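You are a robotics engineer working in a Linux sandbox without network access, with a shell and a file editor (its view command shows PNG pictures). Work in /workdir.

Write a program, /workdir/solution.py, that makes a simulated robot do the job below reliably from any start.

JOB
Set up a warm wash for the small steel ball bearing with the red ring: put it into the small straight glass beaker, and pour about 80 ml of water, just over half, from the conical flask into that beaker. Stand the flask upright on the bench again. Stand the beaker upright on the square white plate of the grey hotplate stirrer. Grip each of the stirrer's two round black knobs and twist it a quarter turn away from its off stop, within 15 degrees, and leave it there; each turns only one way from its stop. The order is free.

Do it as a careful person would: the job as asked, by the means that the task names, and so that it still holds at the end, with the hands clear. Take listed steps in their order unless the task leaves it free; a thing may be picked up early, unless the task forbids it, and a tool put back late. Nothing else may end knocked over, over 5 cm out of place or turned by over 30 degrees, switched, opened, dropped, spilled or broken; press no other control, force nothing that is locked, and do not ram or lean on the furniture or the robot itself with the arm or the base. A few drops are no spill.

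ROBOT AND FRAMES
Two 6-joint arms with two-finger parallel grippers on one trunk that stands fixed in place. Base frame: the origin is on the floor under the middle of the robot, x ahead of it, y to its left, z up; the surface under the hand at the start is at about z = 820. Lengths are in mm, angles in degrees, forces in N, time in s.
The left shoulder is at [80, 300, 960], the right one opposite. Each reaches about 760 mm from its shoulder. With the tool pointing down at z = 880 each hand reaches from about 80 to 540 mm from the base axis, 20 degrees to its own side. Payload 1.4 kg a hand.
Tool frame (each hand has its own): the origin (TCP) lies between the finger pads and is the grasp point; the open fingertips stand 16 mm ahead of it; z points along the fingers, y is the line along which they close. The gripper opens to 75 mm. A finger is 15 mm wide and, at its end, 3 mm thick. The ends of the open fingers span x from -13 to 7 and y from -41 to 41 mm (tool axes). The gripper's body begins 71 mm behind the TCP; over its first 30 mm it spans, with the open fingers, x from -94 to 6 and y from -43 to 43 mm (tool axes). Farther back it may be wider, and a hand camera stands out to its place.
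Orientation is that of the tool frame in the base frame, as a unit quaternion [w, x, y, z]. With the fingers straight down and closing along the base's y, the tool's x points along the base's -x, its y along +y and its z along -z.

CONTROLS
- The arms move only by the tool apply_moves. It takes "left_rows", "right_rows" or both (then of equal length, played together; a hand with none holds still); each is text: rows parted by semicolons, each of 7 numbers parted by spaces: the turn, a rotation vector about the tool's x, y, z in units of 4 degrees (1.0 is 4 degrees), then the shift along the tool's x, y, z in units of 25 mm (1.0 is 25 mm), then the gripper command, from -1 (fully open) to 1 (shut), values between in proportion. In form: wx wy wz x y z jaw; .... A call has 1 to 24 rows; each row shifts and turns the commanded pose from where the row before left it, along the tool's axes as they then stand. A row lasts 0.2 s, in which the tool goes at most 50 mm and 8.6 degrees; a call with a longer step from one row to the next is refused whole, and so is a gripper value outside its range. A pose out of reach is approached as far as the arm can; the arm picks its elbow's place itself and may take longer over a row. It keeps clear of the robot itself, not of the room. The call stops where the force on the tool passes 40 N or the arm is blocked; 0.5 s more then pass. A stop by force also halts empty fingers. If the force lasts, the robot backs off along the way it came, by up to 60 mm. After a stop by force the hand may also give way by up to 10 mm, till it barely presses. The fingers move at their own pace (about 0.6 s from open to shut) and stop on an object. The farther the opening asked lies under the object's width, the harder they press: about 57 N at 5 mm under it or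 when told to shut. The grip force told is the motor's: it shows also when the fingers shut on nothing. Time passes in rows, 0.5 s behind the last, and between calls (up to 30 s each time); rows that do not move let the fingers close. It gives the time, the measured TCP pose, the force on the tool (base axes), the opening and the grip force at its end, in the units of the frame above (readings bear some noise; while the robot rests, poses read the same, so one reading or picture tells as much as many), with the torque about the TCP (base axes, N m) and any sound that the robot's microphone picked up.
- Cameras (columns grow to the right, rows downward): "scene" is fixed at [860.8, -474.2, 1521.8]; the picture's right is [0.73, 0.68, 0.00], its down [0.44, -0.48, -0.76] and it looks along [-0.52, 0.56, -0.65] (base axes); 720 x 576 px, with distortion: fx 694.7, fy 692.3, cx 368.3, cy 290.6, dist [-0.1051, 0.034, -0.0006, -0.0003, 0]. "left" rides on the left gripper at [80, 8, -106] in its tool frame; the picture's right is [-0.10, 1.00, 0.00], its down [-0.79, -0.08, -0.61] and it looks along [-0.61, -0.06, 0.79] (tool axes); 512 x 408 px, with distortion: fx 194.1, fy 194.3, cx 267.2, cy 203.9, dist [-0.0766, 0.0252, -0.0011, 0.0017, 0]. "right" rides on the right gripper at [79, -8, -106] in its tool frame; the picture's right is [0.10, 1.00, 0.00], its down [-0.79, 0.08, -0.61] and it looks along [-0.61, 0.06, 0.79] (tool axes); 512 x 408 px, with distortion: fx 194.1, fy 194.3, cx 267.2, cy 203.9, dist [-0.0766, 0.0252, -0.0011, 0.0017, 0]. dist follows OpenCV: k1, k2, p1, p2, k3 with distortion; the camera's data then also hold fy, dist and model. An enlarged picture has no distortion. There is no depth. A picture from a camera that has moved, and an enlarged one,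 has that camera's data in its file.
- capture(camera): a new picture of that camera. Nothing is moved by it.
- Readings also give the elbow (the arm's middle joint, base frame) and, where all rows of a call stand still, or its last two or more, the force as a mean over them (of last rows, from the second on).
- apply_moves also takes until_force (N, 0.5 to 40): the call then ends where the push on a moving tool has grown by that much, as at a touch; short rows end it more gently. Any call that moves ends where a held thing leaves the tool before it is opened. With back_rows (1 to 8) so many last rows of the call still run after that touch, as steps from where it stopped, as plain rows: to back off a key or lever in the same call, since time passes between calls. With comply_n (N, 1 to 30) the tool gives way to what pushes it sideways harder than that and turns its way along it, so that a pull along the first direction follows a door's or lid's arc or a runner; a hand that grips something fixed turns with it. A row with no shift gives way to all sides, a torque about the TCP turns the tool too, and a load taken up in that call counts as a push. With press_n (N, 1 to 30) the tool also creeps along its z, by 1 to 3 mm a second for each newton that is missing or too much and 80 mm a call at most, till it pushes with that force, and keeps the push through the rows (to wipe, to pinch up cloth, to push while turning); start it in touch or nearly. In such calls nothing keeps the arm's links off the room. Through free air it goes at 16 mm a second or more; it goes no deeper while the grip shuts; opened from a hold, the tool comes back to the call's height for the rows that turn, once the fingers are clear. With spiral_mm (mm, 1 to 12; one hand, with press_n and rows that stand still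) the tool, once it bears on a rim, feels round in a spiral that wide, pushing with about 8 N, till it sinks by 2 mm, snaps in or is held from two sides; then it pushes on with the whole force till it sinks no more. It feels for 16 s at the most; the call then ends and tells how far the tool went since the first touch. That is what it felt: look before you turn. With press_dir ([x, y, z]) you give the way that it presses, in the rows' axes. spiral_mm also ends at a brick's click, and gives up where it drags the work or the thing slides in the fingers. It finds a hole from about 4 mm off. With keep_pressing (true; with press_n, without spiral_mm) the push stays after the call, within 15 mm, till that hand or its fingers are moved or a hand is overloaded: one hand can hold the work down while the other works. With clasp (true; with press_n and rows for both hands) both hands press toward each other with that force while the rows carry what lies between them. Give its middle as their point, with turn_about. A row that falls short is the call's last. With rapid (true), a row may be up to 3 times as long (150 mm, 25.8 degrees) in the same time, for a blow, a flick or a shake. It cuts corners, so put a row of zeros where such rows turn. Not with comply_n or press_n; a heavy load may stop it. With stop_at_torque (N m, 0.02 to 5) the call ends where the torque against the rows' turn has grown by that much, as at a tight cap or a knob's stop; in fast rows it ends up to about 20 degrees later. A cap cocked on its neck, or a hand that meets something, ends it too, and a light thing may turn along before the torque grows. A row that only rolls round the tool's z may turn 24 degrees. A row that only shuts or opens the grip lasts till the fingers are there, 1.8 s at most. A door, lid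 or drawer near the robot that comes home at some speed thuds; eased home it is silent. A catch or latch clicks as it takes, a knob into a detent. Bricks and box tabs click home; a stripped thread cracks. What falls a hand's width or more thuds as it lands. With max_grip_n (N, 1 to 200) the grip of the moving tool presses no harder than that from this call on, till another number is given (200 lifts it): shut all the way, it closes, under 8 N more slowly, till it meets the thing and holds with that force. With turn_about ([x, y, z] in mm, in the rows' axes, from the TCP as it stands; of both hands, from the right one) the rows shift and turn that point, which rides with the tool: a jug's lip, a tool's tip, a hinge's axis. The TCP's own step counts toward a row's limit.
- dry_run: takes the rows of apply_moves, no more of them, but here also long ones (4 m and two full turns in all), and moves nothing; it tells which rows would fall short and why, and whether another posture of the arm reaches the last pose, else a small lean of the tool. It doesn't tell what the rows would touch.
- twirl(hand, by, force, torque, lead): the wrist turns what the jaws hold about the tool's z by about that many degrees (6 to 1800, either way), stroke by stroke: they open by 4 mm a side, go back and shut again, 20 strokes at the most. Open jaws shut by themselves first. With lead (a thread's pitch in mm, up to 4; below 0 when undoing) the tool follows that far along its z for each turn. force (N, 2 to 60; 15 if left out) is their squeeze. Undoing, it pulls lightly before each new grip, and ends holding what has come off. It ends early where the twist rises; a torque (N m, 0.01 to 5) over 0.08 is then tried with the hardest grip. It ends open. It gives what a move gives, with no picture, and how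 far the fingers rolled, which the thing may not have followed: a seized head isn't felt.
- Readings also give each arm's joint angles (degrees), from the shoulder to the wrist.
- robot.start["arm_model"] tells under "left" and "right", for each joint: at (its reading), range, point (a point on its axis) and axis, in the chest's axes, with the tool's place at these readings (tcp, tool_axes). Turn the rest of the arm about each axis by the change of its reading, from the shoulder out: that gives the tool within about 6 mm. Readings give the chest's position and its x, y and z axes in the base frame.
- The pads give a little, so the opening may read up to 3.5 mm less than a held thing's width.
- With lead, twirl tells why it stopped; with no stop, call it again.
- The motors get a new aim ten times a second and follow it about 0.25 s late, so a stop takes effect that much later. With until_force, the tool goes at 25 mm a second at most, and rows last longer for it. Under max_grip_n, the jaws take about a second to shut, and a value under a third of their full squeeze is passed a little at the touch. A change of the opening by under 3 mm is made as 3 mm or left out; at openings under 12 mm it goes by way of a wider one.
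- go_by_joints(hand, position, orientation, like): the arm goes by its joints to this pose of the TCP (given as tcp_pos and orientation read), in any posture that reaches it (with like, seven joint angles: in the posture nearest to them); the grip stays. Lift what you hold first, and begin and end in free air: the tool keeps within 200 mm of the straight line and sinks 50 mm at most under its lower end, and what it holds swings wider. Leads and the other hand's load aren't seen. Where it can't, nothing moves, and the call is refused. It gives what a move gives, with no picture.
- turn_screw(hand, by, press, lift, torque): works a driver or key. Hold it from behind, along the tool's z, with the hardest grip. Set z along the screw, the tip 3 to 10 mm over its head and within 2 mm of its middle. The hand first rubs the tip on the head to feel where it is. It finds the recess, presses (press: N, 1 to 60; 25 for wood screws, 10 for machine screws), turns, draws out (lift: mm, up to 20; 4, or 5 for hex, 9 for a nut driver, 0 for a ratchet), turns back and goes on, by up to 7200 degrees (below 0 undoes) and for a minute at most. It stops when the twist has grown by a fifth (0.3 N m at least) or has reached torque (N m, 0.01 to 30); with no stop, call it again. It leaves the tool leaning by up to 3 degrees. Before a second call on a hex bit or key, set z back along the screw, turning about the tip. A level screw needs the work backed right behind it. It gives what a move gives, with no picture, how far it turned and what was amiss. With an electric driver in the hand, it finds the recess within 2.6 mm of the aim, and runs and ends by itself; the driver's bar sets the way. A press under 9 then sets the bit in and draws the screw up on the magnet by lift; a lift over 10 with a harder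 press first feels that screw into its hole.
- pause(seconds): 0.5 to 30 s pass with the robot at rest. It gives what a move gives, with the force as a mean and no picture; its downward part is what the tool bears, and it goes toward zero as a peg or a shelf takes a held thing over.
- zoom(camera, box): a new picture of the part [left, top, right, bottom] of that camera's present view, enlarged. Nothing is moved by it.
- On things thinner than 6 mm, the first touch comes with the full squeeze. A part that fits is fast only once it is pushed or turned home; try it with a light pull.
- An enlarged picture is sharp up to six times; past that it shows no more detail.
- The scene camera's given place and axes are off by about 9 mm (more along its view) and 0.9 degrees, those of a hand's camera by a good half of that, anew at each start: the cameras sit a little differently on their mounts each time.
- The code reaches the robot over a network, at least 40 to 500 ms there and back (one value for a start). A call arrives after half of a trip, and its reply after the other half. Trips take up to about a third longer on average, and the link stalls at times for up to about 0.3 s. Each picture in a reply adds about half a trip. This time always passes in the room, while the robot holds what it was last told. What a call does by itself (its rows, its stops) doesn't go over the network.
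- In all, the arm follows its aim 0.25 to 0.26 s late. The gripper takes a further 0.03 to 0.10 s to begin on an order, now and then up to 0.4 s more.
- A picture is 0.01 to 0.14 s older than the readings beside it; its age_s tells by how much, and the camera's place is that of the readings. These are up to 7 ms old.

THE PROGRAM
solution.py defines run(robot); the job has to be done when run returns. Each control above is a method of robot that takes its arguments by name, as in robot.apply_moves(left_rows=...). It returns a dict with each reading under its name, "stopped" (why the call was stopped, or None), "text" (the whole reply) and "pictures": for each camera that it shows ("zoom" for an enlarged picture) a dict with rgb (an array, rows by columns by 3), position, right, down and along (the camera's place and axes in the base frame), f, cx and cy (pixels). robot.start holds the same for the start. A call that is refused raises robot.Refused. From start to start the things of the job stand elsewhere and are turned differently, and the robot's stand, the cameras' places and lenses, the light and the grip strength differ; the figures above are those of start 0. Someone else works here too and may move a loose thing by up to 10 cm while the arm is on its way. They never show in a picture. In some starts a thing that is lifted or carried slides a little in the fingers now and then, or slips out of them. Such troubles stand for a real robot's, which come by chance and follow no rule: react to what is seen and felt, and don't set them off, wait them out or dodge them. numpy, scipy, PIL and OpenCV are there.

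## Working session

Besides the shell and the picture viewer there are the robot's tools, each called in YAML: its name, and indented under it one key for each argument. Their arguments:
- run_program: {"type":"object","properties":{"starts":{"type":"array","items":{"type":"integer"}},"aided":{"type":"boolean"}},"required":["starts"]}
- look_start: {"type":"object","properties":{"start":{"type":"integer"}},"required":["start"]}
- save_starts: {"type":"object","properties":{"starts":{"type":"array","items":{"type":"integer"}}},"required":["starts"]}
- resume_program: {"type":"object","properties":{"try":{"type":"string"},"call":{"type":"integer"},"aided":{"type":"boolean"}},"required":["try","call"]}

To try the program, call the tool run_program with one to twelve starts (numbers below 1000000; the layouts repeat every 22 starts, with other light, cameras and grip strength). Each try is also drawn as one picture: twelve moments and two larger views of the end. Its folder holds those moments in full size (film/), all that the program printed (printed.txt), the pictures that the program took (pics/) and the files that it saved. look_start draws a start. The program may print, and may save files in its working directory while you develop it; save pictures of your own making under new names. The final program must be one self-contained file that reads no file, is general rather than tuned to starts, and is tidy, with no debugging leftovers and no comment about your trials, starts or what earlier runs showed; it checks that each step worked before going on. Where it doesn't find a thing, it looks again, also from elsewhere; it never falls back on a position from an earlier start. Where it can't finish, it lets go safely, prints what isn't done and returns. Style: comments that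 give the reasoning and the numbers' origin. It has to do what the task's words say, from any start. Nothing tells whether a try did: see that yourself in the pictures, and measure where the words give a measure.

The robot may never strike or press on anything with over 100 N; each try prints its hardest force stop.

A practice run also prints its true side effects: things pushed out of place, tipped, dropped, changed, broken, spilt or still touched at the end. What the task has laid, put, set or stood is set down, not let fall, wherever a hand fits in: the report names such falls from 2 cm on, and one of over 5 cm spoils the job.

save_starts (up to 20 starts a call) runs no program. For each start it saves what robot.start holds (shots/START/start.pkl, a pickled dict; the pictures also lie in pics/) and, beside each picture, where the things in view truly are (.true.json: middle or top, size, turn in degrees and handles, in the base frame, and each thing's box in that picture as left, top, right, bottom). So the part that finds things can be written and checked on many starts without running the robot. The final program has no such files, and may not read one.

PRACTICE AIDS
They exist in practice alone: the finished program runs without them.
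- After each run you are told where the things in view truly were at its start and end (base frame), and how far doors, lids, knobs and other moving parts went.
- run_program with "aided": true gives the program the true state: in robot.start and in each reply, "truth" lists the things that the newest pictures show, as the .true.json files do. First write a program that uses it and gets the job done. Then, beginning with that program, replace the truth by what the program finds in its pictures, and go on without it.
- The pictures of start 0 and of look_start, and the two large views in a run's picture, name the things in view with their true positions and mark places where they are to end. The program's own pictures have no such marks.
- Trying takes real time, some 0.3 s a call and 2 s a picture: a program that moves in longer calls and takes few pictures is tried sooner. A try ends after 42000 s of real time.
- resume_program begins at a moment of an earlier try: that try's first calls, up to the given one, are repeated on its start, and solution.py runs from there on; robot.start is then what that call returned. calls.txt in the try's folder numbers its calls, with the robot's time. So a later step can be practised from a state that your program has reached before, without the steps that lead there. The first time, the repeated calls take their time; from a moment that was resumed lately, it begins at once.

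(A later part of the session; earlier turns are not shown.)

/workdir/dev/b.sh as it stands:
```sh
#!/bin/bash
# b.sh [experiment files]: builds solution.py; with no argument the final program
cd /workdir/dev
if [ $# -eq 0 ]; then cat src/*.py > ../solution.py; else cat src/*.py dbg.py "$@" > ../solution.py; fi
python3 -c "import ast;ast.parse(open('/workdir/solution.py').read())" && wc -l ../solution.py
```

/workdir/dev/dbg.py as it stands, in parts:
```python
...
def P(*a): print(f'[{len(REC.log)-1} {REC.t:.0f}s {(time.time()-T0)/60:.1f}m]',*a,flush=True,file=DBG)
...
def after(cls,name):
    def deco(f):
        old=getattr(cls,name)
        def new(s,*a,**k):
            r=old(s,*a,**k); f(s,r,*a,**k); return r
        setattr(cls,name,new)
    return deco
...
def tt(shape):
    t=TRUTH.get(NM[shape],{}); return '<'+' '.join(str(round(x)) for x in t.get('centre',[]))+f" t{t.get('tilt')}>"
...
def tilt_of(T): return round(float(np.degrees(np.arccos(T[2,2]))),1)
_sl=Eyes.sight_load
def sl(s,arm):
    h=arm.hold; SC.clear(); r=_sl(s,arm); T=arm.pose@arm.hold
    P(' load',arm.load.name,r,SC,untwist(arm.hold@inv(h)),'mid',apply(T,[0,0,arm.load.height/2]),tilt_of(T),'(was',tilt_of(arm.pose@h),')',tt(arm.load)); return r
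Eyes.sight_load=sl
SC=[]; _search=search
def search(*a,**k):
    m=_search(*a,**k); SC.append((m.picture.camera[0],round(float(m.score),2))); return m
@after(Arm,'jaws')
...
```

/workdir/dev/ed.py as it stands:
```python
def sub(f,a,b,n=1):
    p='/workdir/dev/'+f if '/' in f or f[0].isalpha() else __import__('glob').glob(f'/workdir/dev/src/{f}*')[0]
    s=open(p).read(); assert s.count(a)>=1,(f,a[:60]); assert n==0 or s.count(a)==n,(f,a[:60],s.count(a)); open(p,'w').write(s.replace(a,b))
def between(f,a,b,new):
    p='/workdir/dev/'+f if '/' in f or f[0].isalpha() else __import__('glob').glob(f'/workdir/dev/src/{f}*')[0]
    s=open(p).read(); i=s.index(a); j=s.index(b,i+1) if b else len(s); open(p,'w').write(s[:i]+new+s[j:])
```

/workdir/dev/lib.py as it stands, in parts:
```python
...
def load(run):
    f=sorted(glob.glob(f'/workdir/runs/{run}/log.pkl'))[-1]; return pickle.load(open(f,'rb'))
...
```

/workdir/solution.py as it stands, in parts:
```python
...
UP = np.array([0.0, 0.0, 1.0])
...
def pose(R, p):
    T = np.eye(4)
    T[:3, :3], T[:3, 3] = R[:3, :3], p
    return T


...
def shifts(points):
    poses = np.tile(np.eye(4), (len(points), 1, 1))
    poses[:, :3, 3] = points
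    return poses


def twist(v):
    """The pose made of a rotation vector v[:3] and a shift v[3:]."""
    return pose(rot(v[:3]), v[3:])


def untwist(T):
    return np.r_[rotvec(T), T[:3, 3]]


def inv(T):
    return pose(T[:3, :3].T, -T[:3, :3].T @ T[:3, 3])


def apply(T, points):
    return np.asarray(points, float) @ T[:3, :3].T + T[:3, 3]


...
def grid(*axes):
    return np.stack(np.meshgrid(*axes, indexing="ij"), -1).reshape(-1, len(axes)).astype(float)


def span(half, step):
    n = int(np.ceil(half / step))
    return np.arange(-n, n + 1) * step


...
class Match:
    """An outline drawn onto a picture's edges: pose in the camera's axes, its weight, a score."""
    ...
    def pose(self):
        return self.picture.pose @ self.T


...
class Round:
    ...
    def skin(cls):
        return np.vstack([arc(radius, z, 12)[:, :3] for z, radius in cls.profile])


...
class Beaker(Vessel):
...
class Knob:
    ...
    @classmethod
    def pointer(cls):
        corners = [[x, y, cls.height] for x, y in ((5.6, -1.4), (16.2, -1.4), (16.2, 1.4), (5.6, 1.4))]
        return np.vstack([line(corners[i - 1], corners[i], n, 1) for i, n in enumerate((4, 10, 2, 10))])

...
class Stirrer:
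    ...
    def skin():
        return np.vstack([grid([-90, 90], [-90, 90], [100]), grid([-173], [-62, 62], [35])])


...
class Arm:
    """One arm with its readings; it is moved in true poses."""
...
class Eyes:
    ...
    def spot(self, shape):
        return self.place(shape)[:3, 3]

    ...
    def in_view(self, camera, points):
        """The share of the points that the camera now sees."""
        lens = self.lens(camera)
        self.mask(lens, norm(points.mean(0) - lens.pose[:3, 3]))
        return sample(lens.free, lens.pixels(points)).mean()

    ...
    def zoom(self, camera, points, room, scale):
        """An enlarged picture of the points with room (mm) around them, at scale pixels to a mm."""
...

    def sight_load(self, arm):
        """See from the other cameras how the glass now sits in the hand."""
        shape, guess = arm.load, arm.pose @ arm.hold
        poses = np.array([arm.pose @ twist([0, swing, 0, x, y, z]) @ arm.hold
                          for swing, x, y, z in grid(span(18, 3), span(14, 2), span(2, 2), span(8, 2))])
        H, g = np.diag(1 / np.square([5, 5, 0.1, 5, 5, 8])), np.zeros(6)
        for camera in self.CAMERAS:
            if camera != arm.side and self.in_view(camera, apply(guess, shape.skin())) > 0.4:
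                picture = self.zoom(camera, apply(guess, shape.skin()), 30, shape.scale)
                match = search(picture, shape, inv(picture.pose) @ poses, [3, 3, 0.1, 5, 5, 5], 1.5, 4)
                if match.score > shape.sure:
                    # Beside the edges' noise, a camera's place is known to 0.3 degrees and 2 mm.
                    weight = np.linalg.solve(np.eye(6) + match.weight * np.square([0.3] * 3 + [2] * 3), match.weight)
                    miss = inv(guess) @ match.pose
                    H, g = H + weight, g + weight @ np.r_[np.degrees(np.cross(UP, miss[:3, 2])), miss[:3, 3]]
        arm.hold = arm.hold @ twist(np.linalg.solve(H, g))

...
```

```bash
cd /workdir/dev && python3 - <<'E'
from ed import *
between('60','    def sight_load','    def pointer','''    def sight_load(self, arm):
        """See by the hand's own camera whether the glass has slid or swung between the pads."""
        shape, guess = arm.load, arm.pose @ arm.hold
        picture = self.zoom(arm.side, apply(guess, shape.skin()), 25, shape.scale)
        tool = inv(picture.pose) @ arm.pose
        poses = np.array([tool @ twist([0, swing, 0, x, 0, z]) @ arm.hold
                          for swing, x, z in grid(span(21, 3), span(24, 1.5), span(15, 1.5))])
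        same = Match(picture, shape, tool @ arm.hold, [1, 1, 0.1, 2, 2, 2])
        slid = search(picture, shape, poses, [1, 1, 0.1, 2, 2, 2], 1.3, 4)
        if slid.score > max(same.score + 0.1, shape.sure):
            arm.hold = inv(tool) @ slid.T

''')
between('dbg.py',"def sl(s,arm):","Eyes.sight_load=sl",'''def sl(s,arm):
    h=arm.hold; LM.clear(); r=_sl(s,arm); T=arm.pose@arm.hold; d=lambda m:(round(float(m.score),2),untwist(inv(arm.pose)@m.pose@inv(h)).round(1).tolist())
    P('load',arm.load.name,'CHANGED' if h is not arm.hold else '',*d(LM[0]),*d(max(LM[1:],key=lambda m:m.score)),'mid',apply(T,[0,0,arm.load.height/2]).round(),tilt_of(T),tt(arm.load))
LM=[]
@after(Match,'__init__')
def _(s,r,*a,**k): LM.append(s); del LM[:-30]
''')
E
cat > e11.py <<'E'
@after(Eyes,'sight_load')
def _(s,r,arm):
    G=arm.pose@arm.hold; sh=arm.load
    if tilt_of(G)>30:
        for c in s.CAMERAS:
            if c!=arm.side and s.in_view(c,apply(G,sh.skin()))>.6:
                p=s.zoom(c,apply(G,sh.skin()),30,sh.scale); m=search(p,sh,inv(p.pose)@shifts(grid(*[span(9,1.5)]*3))@G,[1,1,.1,4,4,4],1.3,3); P('ext',c,round(m.score,2),apply(m.pose,72*UP).round(),tilt_of(m.pose))
_pl=Arm.play
def pl(s,aims):
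    _pl(s,aims)
    if s.load is Flask and tilt_of(s.pose@s.hold)>55: P('tilted',len(aims),apply(s.pose@s.hold,72.5*UP).round(),tilt_of(s.pose@s.hold),tt(Flask),tt(Beaker))
Arm.play=pl
@after(Job,'gauge_poured')
def _(s,r): s.eyes.zoom('scene',s.eyes.spot(Beaker)+Beaker.skin(),110,2); P('puddles')
E
./b.sh e11.py; cp ../solution.py builds/014.py
```

```text
1669 ../solution.py
```

run_program:
  starts: [0,1,3,5,7,14,16,17]
  aided: true

```text
start 0: the program ran to its end; ended at 266 s after 196 calls; force stops 0; side effects: none; picture: runs/014_start0/film.png
truly, at the start (base frame, mm): bearing middle [352.0, 119.0, 826.0], turned 116.0 degrees; water beaker middle [487.0, 34.0, 867.0], turned -121.0 degrees; conical flask middle [462.0, -215.0, 892.0], turned -38.0 degrees; wet bench top top [625.0, -150.0, 820.0], turned -90.0 degrees; plate top [711.0, -65.0, 920.0], turned -90.0 degrees; stirrer plate heat dial middle [554.0, -20.0, 870.0], turned to 270.0 degrees (shut 270.0, open 0.0); stirrer plate stir dial middle [554.0, -110.0, 870.0], turned to 0.0 degrees (shut 0.0, open 180.0); measuring jug middle [537.0, 381.0, 892.0], turned 180.0 degrees; ultrasonic bath timer knob middle [731.0, 266.0, 852.0], turned to 0.0 degrees (shut 0.0, open 270.0); stirring rod middle [415.0, 630.0, 823.0], turned -90.0 degrees; stirrer plate middle [695.0, -65.0, 870.0], turned -90.0 degrees; blue wipe middle [548.0, 648.0, 821.0], its own corners [[646.0, 773.0, 821.0], [430.0, 748.0, 821.0], [454.0, 529.0, 821.0], [670.0, 555.0, 821.0]], 100% lying open; ultrasonic bath middle [827.0, 300.0, 910.0], turned -90.0 degrees; bath lid middle [827.0, 300.0, 1016.0], turned -90.0 degrees
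truly, at the end (base frame, mm): bearing middle [709.0, -63.0, 930.0], turned 110.0 degrees; water beaker middle [709.0, -63.0, 967.0], turned -126.0 degrees; conical flask middle [463.0, -315.0, 892.0], turned -52.0 degrees; wet bench top top [625.0, -150.0, 820.0], turned -90.0 degrees; plate top [711.0, -65.0, 920.0], turned -90.0 degrees; stirrer plate heat dial middle [554.0, -20.0, 870.0], turned to 180.4 degrees (shut 270.0, open 0.0); stirrer plate stir dial middle [554.0, -110.0, 870.0], turned to 90.2 degrees (shut 0.0, open 180.0); measuring jug middle [537.0, 381.0, 892.0], turned 180.0 degrees; stirring rod middle [415.0, 630.0, 823.0], turned -90.0 degrees
truly, parts that move: stirrer plate heat dial turns from 270 (shut) to 0 (open) degrees: 270 at the start, 180.4 to 270 on the way, 180.4 at the end; stirrer plate stir dial turns from 0 (shut) to 180 (open) degrees: 0 at the start, 0 to 90.2 on the way, 90.2 at the end; ultrasonic bath timer knob turns from 0 (shut) to 270 (open) degrees: 0 at the start, 0 to 0 on the way, 0 at the end; ultrasonic bath power button slides from 0 (shut) to 2 (open) mm: -0 at the start, -0 to -0 on the way, -0 at the end
The beaker holds 75 ml of water.
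The job is done.

start 1: the program ran to its end; ended at 307 s after 194 calls; force stops 0; side effects: none; picture: runs/014_start1/film.png
truly, at the start (base frame, mm): bearing middle [462.0, -63.0, 826.0], turned -158.0 degrees; water beaker middle [457.0, 105.0, 867.0], turned 166.0 degrees; conical flask middle [501.0, -284.0, 892.0], turned -127.0 degrees; plate top [711.0, -65.0, 920.0], turned -90.0 degrees; stirrer plate heat dial middle [554.0, -20.0, 870.0], turned to 270.0 degrees (shut 270.0, open 0.0); stirrer plate stir dial middle [554.0, -110.0, 870.0], turned to 0.0 degrees (shut 0.0, open 180.0); measuring jug middle [535.0, 380.0, 892.0], turned 180.0 degrees; ultrasonic bath timer knob middle [731.0, 266.0, 852.0], turned to 0.0 degrees (shut 0.0, open 270.0); stirring rod middle [415.0, 630.0, 823.0], turned -90.0 degrees; ultrasonic bath power button middle [737.0, 205.0, 846.0], slid to -0.0 (shut 0.0, open 2.0); blue wipe middle [548.0, 648.0, 821.0], its own corners [[646.0, 773.0, 821.0], [430.0, 748.0, 821.0], [454.0, 529.0, 821.0], [670.0, 555.0, 821.0]], 100% lying open; sponge middle [445.0, -700.0, 836.0]; ultrasonic bath middle [827.0, 300.0, 910.0], turned -90.0 degrees; bath lid middle [827.0, 300.0, 1016.0], turned -90.0 degrees
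truly, at the end (base frame, mm): bearing middle [705.0, -63.0, 930.0], turned -168.0 degrees; water beaker middle [708.0, -66.0, 967.0], turned 140.0 degrees; conical flask middle [501.0, -306.0, 892.0], turned -131.0 degrees; wet bench top top [625.0, -150.0, 820.0], turned -90.0 degrees; plate top [711.0, -65.0, 920.0], turned -90.0 degrees; stirrer plate heat dial middle [554.0, -20.0, 870.0], turned to 180.1 degrees (shut 270.0, open 0.0); stirrer plate stir dial middle [554.0, -110.0, 870.0], turned to 90.3 degrees (shut 0.0, open 180.0); measuring jug middle [535.0, 380.0, 892.0], turned 180.0 degrees; stirring rod middle [415.0, 630.0, 823.0], turned -90.0 degrees
truly, parts that move: stirrer plate heat dial turns from 270 (shut) to 0 (open) degrees: 270 at the start, 180.1 to 270 on the way, 180.1 at the end; stirrer plate stir dial turns from 0 (shut) to 180 (open) degrees: 0 at the start, 0 to 90.3 on the way, 90.3 at the end; ultrasonic bath timer knob turns from 0 (shut) to 270 (open) degrees: 0 at the start, 0 to 0 on the way, 0 at the end; ultrasonic bath power button slides from 0 (shut) to 2 (open) mm: -0 at the start, -0 to -0 on the way, -0 at the end
The beaker holds 76 ml of water.
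The job is done.

start 3: the program ran to its end; ended at 380 s after 275 calls; force stops 0; side effects: none; picture: runs/014_start3/film.png
truly, at the start (base frame, mm): bearing middle [344.0, 31.0, 826.0], turned -136.0 degrees; water beaker middle [580.0, 148.0, 867.0], turned -96.0 degrees; conical flask middle [436.0, -196.0, 892.0], turned -54.0 degrees; plate top [711.0, -15.0, 920.0], turned -90.0 degrees; stirrer plate heat dial middle [554.0, 30.0, 870.0], turned to 270.0 degrees (shut 270.0, open 0.0); stirrer plate stir dial middle [554.0, -60.0, 870.0], turned to 0.0 degrees (shut 0.0, open 180.0); measuring jug middle [535.0, 430.0, 892.0], turned 180.0 degrees; sponge middle [445.0, -650.0, 836.0]; stirring rod middle [415.0, 680.0, 823.0], turned -90.0 degrees; stirrer plate middle [695.0, -15.0, 870.0], turned -90.0 degrees; blue wipe middle [548.0, 698.0, 821.0], its own corners [[646.0, 823.0, 821.0], [430.0, 798.0, 821.0], [454.0, 579.0, 821.0], [670.0, 605.0, 821.0]], 100% lying open; ultrasonic bath middle [827.0, 350.0, 910.0], turned -90.0 degrees; bath lid middle [827.0, 350.0, 1016.0], turned -90.0 degrees
truly, at the end (base frame, mm): bearing middle [697.0, -14.0, 930.0], turned -95.0 degrees; water beaker middle [704.0, -13.0, 967.0], turned -80.0 degrees; conical flask middle [422.0, -276.0, 892.0], turned -53.0 degrees; wet bench top top [625.0, -100.0, 820.0], turned -90.0 degrees; plate top [711.0, -15.0, 920.0], turned -90.0 degrees; stirrer plate heat dial middle [554.0, 30.0, 870.0], turned to 180.4 degrees (shut 270.0, open 0.0); stirrer plate stir dial middle [554.0, -60.0, 870.0], turned to 89.6 degrees (shut 0.0, open 180.0); measuring jug middle [535.0, 430.0, 892.0], turned 180.0 degrees; sponge middle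 [445.0, -650.0, 836.0]
truly, parts that move: stirrer plate heat dial turns from 270 (shut) to 0 (open) degrees: 270 at the start, 180.4 to 270 on the way, 180.4 at the end; stirrer plate stir dial turns from 0 (shut) to 180 (open) degrees: 0 at the start, 0 to 89.6 on the way, 89.6 at the end; ultrasonic bath power button slides from 0 (shut) to 2 (open) mm: -0 at the start, -0 to -0 on the way, -0 at the end; ultrasonic bath timer knob turns from 0 (shut) to 270 (open) degrees: 0 at the start, 0 to 0 on the way, 0 at the end
Trouble: the left arm was stopped (stopped in row 8 (left hand): the held thing left the tool; the commanded pose is now the measured one).
The beaker holds 81 ml of water.
The job is done.

start 5: the program ran to its end; ended at 365 s after 262 calls; force stops 0; side effects: none; picture: runs/014_start5/film.png
truly, at the start (base frame, mm): bearing middle [489.0, 1.0, 826.0], turned 123.0 degrees; water beaker middle [413.0, 84.0, 867.0], turned 94.0 degrees; conical flask middle [451.0, -122.0, 892.0], turned -29.0 degrees; plate top [761.0, -15.0, 920.0], turned -90.0 degrees; stirrer plate heat dial middle [604.0, 30.0, 870.0], turned to 270.0 degrees (shut 270.0, open 0.0); stirrer plate stir dial middle [604.0, -60.0, 870.0], turned to 0.0 degrees (shut 0.0, open 180.0); measuring jug middle [585.0, 430.0, 892.0], turned 180.0 degrees; sponge middle [495.0, -650.0, 836.0]; ultrasonic bath timer knob middle [781.0, 316.0, 852.0], turned to 0.0 degrees (shut 0.0, open 270.0); stirring rod middle [465.0, 680.0, 823.0], turned -90.0 degrees; ultrasonic bath power button middle [787.0, 255.0, 846.0], slid to -0.0 (shut 0.0, open 2.0)
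truly, at the end (base frame, mm): water beaker middle [743.0, -22.0, 967.0], turned 68.0 degrees; conical flask middle [454.0, -266.0, 892.0], turned -37.0 degrees; wet bench top top [675.0, -100.0, 820.0], turned -90.0 degrees; plate top [761.0, -15.0, 920.0], turned -90.0 degrees; stirrer plate heat dial middle [604.0, 30.0, 870.0], turned to 180.4 degrees (shut 270.0, open 0.0); stirrer plate stir dial middle [604.0, -60.0, 870.0], turned to 0.0 degrees (shut 0.0, open 180.0); measuring jug middle [585.0, 430.0, 892.0], turned 180.0 degrees; sponge middle [495.0, -650.0, 836.0]
truly, parts that move: stirrer plate heat dial turns from 270 (shut) to 0 (open) degrees: 270 at the start, 180.4 to 270 on the way, 180.4 at the end; stirrer plate stir dial turns from 0 (shut) to 180 (open) degrees: 0 at the start, 0 to 0 on the way, 0 at the end; ultrasonic bath timer knob turns from 0 (shut) to 270 (open) degrees: 0 at the start, 0 to 0 on the way, 0 at the end; ultrasonic bath power button slides from 0 (shut) to 2 (open) mm: -0 at the start, -0 to -0 on the way, -0 at the end
The beaker holds 82 ml of water.
Trouble: the knob's pointer is not to be seen.
Trouble: the knob's pointer is not to be seen.
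Trouble: the knob's pointer is not to be seen.
Trouble: the knob's pointer is not to be seen.
Not done: the quarter turn of the right knob.

start 7: the program ran to its end; ended at 259 s after 190 calls; force stops 0; side effects: none; picture: runs/014_start7/film.png
truly, at the start (base frame, mm): bearing middle [471.0, 45.0, 826.0], turned 123.0 degrees; water beaker middle [424.0, 212.0, 867.0], turned -4.0 degrees; conical flask middle [495.0, -192.0, 892.0], turned -89.0 degrees; wet bench top top [625.0, -150.0, 820.0], turned -90.0 degrees; plate top [711.0, -65.0, 920.0], turned -90.0 degrees; stirrer plate heat dial middle [554.0, -20.0, 870.0], turned to 270.0 degrees (shut 270.0, open 0.0); stirrer plate stir dial middle [554.0, -110.0, 870.0], turned to 0.0 degrees (shut 0.0, open 180.0); measuring jug middle [535.0, 380.0, 892.0], turned 180.0 degrees; stirring rod middle [415.0, 630.0, 823.0], turned -90.0 degrees; ultrasonic bath timer knob middle [731.0, 266.0, 852.0], turned to 0.0 degrees (shut 0.0, open 270.0); stirrer plate middle [695.0, -65.0, 870.0], turned -90.0 degrees; blue wipe middle [548.0, 648.0, 821.0], its own corners [[646.0, 773.0, 821.0], [430.0, 748.0, 821.0], [454.0, 529.0, 821.0], [670.0, 555.0, 821.0]], 100% lying open; ultrasonic bath middle [827.0, 300.0, 910.0], turned -90.0 degrees; bath lid middle [827.0, 300.0, 1016.0], turned -90.0 degrees
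truly, at the end (base frame, mm): bearing middle [723.0, -64.0, 930.0], turned 110.0 degrees; water beaker middle [720.0, -71.0, 967.0], turned -36.0 degrees; conical flask middle [493.0, -312.0, 892.0], turned -104.0 degrees; wet bench top top [625.0, -150.0, 820.0], turned -90.0 degrees; plate top [711.0, -65.0, 920.0], turned -90.0 degrees; stirrer plate heat dial middle [554.0, -20.0, 870.0], turned to 180.1 degrees (shut 270.0, open 0.0); stirrer plate stir dial middle [554.0, -110.0, 870.0], turned to 89.7 degrees (shut 0.0, open 180.0); measuring jug middle [535.0, 380.0, 892.0], turned 180.0 degrees; stirring rod middle [415.0, 630.0, 823.0], turned -90.0 degrees
truly, parts that move: stirrer plate heat dial turns from 270 (shut) to 0 (open) degrees: 270 at the start, 180.1 to 270 on the way, 180.1 at the end; stirrer plate stir dial turns from 0 (shut) to 180 (open) degrees: 0 at the start, 0 to 89.7 on the way, 89.7 at the end; ultrasonic bath timer knob turns from 0 (shut) to 270 (open) degrees: 0 at the start, 0 to 0 on the way, 0 at the end; ultrasonic bath power button slides from 0 (shut) to 2 (open) mm: -0 at the start, -0 to -0 on the way, -0 at the end
The beaker holds 79 ml of water.
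The job is done.

start 14: the program ran to its end; ended at 433 s after 276 calls; force stops 0; side effects: none; picture: runs/014_start14/film.png
truly, at the start (base frame, mm): bearing middle [415.0, 164.0, 826.0], turned 176.0 degrees; water beaker middle [542.0, 146.0, 867.0], turned -158.0 degrees; conical flask middle [487.0, -368.0, 892.0], turned -46.0 degrees; plate top [761.0, -65.0, 920.0], turned -90.0 degrees; stirrer plate heat dial middle [604.0, -20.0, 870.0], turned to 270.0 degrees (shut 270.0, open 0.0); stirrer plate stir dial middle [604.0, -110.0, 870.0], turned to 0.0 degrees (shut 0.0, open 180.0); measuring jug middle [585.0, 380.0, 892.0], turned 180.0 degrees; stirring rod middle [465.0, 630.0, 823.0], turned -90.0 degrees; ultrasonic bath timer knob middle [781.0, 266.0, 852.0], turned to 0.0 degrees (shut 0.0, open 270.0); ultrasonic bath power button middle [787.0, 205.0, 846.0], slid to -0.0 (shut 0.0, open 2.0); blue wipe middle [598.0, 648.0, 821.0], its own corners [[696.0, 773.0, 821.0], [480.0, 748.0, 821.0], [504.0, 529.0, 821.0], [720.0, 555.0, 821.0]], 100% lying open; sponge middle [495.0, -700.0, 836.0]
truly, at the end (base frame, mm): bearing middle [744.0, -65.0, 930.0], turned 158.0 degrees; water beaker middle [745.0, -67.0, 967.0], turned -177.0 degrees; conical flask middle [484.0, -365.0, 892.0], turned -47.0 degrees; wet bench top top [675.0, -150.0, 820.0], turned -90.0 degrees; plate top [761.0, -65.0, 920.0], turned -90.0 degrees; stirrer plate heat dial middle [604.0, -20.0, 870.0], turned to 180.1 degrees (shut 270.0, open 0.0); stirrer plate stir dial middle [604.0, -110.0, 870.0], turned to 89.6 degrees (shut 0.0, open 180.0); measuring jug middle [585.0, 380.0, 892.0], turned 180.0 degrees; stirring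 rod middle [465.0, 630.0, 823.0], turned -90.0 degrees
truly, parts that move: stirrer plate heat dial turns from 270 (shut) to 0 (open) degrees: 270 at the start, 180.1 to 270 on the way, 180.1 at the end; stirrer plate stir dial turns from 0 (shut) to 180 (open) degrees: 0 at the start, 0 to 89.6 on the way, 89.6 at the end; ultrasonic bath timer knob turns from 0 (shut) to 270 (open) degrees: 0 at the start, 0 to 0 on the way, 0 at the end; ultrasonic bath power button slides from 0 (shut) to 2 (open) mm: -0 at the start, -0 to -0 on the way, -0 at the end
The beaker holds 89 ml of water.
Trouble: the beaker has slipped out of the hand.
The job is done.

start 16: the program ran to its end; ended at 375 s after 246 calls; force stops 0; side effects: none; picture: runs/014_start16/film.png
truly, at the start (base frame, mm): bearing middle [467.0, 99.0, 826.0], turned 25.0 degrees; water beaker middle [434.0, 247.0, 867.0], turned 58.0 degrees; conical flask middle [411.0, -275.0, 892.0], turned 23.0 degrees; plate top [711.0, -65.0, 920.0], turned -90.0 degrees; stirrer plate heat dial middle [554.0, -20.0, 870.0], turned to 270.0 degrees (shut 270.0, open 0.0); stirrer plate stir dial middle [554.0, -110.0, 870.0], turned to 0.0 degrees (shut 0.0, open 180.0); measuring jug middle [535.0, 380.0, 892.0], turned 180.0 degrees; stirrer plate middle [695.0, -65.0, 870.0], turned -90.0 degrees; stirring rod middle [415.0, 630.0, 823.0], turned -90.0 degrees; funnel middle [855.0, -250.0, 882.0], turned -90.0 degrees; lab bottle middle [875.0, -410.0, 888.0], turned -90.0 degrees; cap middle [875.0, -410.0, 949.0], turned -90.0 degrees; blue wipe middle [548.0, 648.0, 821.0], its own corners [[646.0, 773.0, 821.0], [430.0, 748.0, 821.0], [454.0, 529.0, 821.0], [670.0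, 555.0, 821.0]], 100% lying open
truly, at the end (base frame, mm): bearing middle [713.0, -61.0, 930.0], turned 9.0 degrees; water beaker middle [710.0, -63.0, 967.0], turned 21.0 degrees; conical flask middle [415.0, -323.0, 892.0], turned 9.0 degrees; wet bench top top [625.0, -150.0, 820.0], turned -90.0 degrees; plate top [711.0, -65.0, 920.0], turned -90.0 degrees; stirrer plate heat dial middle [554.0, -20.0, 870.0], turned to 180.0 degrees (shut 270.0, open 0.0); stirrer plate stir dial middle [554.0, -110.0, 870.0], turned to 90.4 degrees (shut 0.0, open 180.0); measuring jug middle [535.0, 380.0, 892.0], turned 180.0 degrees; stirring rod middle [415.0, 630.0, 823.0], turned -90.0 degrees
truly, parts that move: stirrer plate heat dial turns from 270 (shut) to 0 (open) degrees: 270 at the start, 180 to 270 on the way, 180 at the end; stirrer plate stir dial turns from 0 (shut) to 180 (open) degrees: 0 at the start, 0 to 90.4 on the way, 90.4 at the end; ultrasonic bath power button slides from 0 (shut) to 2 (open) mm: -0 at the start, -0 to -0 on the way, -0 at the end; ultrasonic bath timer knob turns from 0 (shut) to 270 (open) degrees: 0 at the start, 0 to 0 on the way, 0 at the end
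The beaker holds 90 ml of water.
The job is done.

start 17: the program ran to its end; ended at 285 s after 188 calls; force stops 0; side effects: none; picture: runs/014_start17/film.png
truly, at the start (base frame, mm): bearing middle [485.0, 4.0, 826.0], turned -131.0 degrees; water beaker middle [483.0, 177.0, 867.0], turned -16.0 degrees; conical flask middle [437.0, -167.0, 892.0], turned 119.0 degrees; plate top [761.0, -15.0, 920.0], turned -90.0 degrees; stirrer plate heat dial middle [604.0, 30.0, 870.0], turned to 270.0 degrees (shut 270.0, open 0.0); stirrer plate stir dial middle [604.0, -60.0, 870.0], turned to 0.0 degrees (shut 0.0, open 180.0); measuring jug middle [585.0, 430.0, 892.0], turned 180.0 degrees; sponge middle [495.0, -650.0, 836.0]; ultrasonic bath timer knob middle [781.0, 316.0, 852.0], turned to 0.0 degrees (shut 0.0, open 270.0); stirring rod middle [465.0, 680.0, 823.0], turned -90.0 degrees; ultrasonic bath power button middle [787.0, 255.0, 846.0], slid to -0.0 (shut 0.0, open 2.0)
truly, at the end (base frame, mm): bearing middle [740.0, -25.0, 930.0], turned -138.0 degrees; water beaker middle [741.0, -23.0, 967.0], turned -41.0 degrees; conical flask middle [435.0, -272.0, 892.0], turned 113.0 degrees; wet bench top top [675.0, -100.0, 820.0], turned -90.0 degrees; plate top [761.0, -15.0, 920.0], turned -90.0 degrees; stirrer plate heat dial middle [604.0, 30.0, 870.0], turned to 180.0 degrees (shut 270.0, open 0.0); stirrer plate stir dial middle [604.0, -60.0, 870.0], turned to 89.8 degrees (shut 0.0, open 180.0); measuring jug middle [585.0, 430.0, 892.0], turned 180.0 degrees; sponge middle [495.0, -650.0, 836.0]
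truly, parts that move: stirrer plate heat dial turns from 270 (shut) to 0 (open) degrees: 270 at the start, 180 to 270 on the way, 180 at the end; stirrer plate stir dial turns from 0 (shut) to 180 (open) degrees: 0 at the start, 0 to 89.8 on the way, 89.8 at the end; ultrasonic bath timer knob turns from 0 (shut) to 270 (open) degrees: 0 at the start, 0 to 0 on the way, 0 at the end; ultrasonic bath power button slides from 0 (shut) to 2 (open) mm: -0 at the start, -0 to -0 on the way, -0 at the end
The beaker holds 74 ml of water.
The job is done.
```

```bash
cd /workdir; cat > dev/g.sh <<'E'
#!/bin/bash
# g.sh run-glob pattern
for d in /workdir/runs/$1; do echo == ${d##*/}; grep -E "\] +($2)" $d/dbg.txt | sed -E 's/ lag .*//; s/^\[([0-9]+) [0-9]+s ([0-9]+)\.[0-9]m\]/\1 \2m/; s/ +/ /g; s/,//g' | cut -c1-${3:-150}; done
E
chmod +x dev/g.sh; dev/g.sh '014_*' 'line|POURED|stroke|STOP|SOUND|cpu'
```

```text
== 014_start0
42 1m line flask [(150 0.51) (106 0.09)]
65 3m stroke 80.0 77.0 93.0
86 10m line beaker [(75 0.59) (63 0.12)]
89 10m line flask [(63 0.09) (75 0.09)]
89 10m POURED True 75.0 of 150.0 tilt err -0.8333333333333334
196 18m cpu 45 miss [2.3 3.9 7. ]
== 014_start1
41 1m line flask [(150 0.55) (204 0.03)]
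63 3m stroke 80.0 77.0 93.0
86 11m line beaker [(76 0.44) (61 0.17)]
89 11m line flask [(70 0.12) (11 -0.07)]
89 11m POURED True 76.0 of 150.0 tilt err -0.6666666666666666
194 19m cpu 43 miss [2.6 4.1 6.6]
== 014_start14
42 2m line flask [(150 0.46) (162 0.08)]
65 3m stroke 80.0 77.0 93.0
89 11m line beaker [(71 0.55) (59 0.16)]
92 11m line flask [(74 0.22) (11 -0.03)]
92 11m POURED True 71.0 of 150.0 tilt err -1.5
116 13m stroke 9.0 85.5 92.5
143 20m line beaker [(89 0.5) (77 0.14)]
146 20m line flask [(54 0.23) (66 0.23)]
146 20m POURED True 89.0 of 150.0 tilt err 0.0
205 24m STOPPED stopped in row 7 (right hand): the held thing left the tool; the commanded pose is now the measured one
276 29m cpu 65 miss [2.5 5.2 8.8]
== 014_start16
41 1m line flask [(149 0.52) (161 0.02)]
63 3m stroke 80.0 77.0 93.0
85 11m line beaker [(71 0.41) (59 0.09)]
88 11m line flask [(73 0.07) (85 0.07)]
88 11m POURED True 71.0 of 149.0 tilt err -1.5
111 13m stroke 9.0 85.5 92.75
135 20m line beaker [(90 0.42) (40 0.08)]
138 20m line flask [(55 0.08) (67 0.08)]
138 20m POURED True 90.0 of 149.0 tilt err 0.16666666666666674
246 27m cpu 62 miss [2.4 4.8 8.3]
== 014_start17
41 2m line flask [(149 0.57) (201 0.07)]
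61 3m stroke 80.0 77.0 93.0
84 12m line beaker [(74 0.47) (62 0.22)]
87 12m line flask [(68 0.09) (80 0.09)]
87 12m POURED True 74.0 of 149.0 tilt err -1.0
188 19m cpu 44 miss [2.7 5. 6.7]
== 014_start3
42 1m line flask [(151 0.47) (105 0.11)]
59 3m STOPPED stopped in row 8 (left hand): the held thing left the tool; the commanded pose is now the measured one
97 5m stroke 80.0 76.0 92.75
119 12m line beaker [(72 0.56) (60 0.17)]
122 12m line flask [(71 0.13) (11 -0.06)]
122 12m POURED True 72.0 of 151.0 tilt err -1.3333333333333333
144 14m stroke 8.0 85.33333333333333 92.08333333333333
167 20m line beaker [(81 0.58) (69 0.14)]
170 20m line flask [(62 0.13) (11 -0.03)]
170 20m POURED True 81.0 of 151.0 tilt err -1.1666666666666665
275 26m cpu 73 miss [ 3.3 6.3 27.1]
== 014_start5
41 1m line flask [(150 0.61) (202 0.04)]
64 2m stroke 80.0 77.0 93.0
88 11m line beaker [(48 0.48) (36 0.11)]
91 11m line flask [(89 0.08) (11 -0.06)]
91 11m POURED True 50.0 of 150.0 tilt err -2.0
117 12m stroke 30.0 83.0 94.0
143 19m line beaker [(82 0.41) (70 0.1)]
146 19m line flask [(61 0.09) (11 -0.03)]
146 19m POURED True 82.0 of 150.0 tilt err -1.6666666666666667
262 27m cpu 69 miss [ 6.2 36.3 47.2]
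== 014_start7
42 1m line flask [(150 0.67) (105 0.07)]
63 2m stroke 80.0 77.0 93.0
86 10m line beaker [(79 0.48) (38 0.09)]
89 10m line flask [(63 0.1) (11 -0.04)]
89 10m POURED True 79.0 of 150.0 tilt err -0.16666666666666666
190 18m cpu 43 miss [2.7 5.4 9.8]
```

```bash
cd /workdir/dev && ls src && wc -l src/* && cat b.sh
```

```text
10_geom.py
15_kin.py
20_vision.py
30_shapes.py
40_survey.py
50_arm.py
60_eyes.py
65_plan.py
70_hands.py
80_job.py
  104 src/10_geom.py
   69 src/15_kin.py
  186 src/20_vision.py
  186 src/30_shapes.py
   87 src/40_survey.py
  113 src/50_arm.py
  230 src/60_eyes.py
   99 src/65_plan.py
  139 src/70_hands.py
  329 src/80_job.py
 1542 total
#!/bin/bash
# b.sh [experiment files]: builds solution.py; with no argument the final program
cd /workdir/dev
if [ $# -eq 0 ]; then cat src/*.py > ../solution.py; else cat src/*.py dbg.py "$@" > ../solution.py; fi
python3 -c "import ast;ast.parse(open('/workdir/solution.py').read())" && wc -l ../solution.py
```

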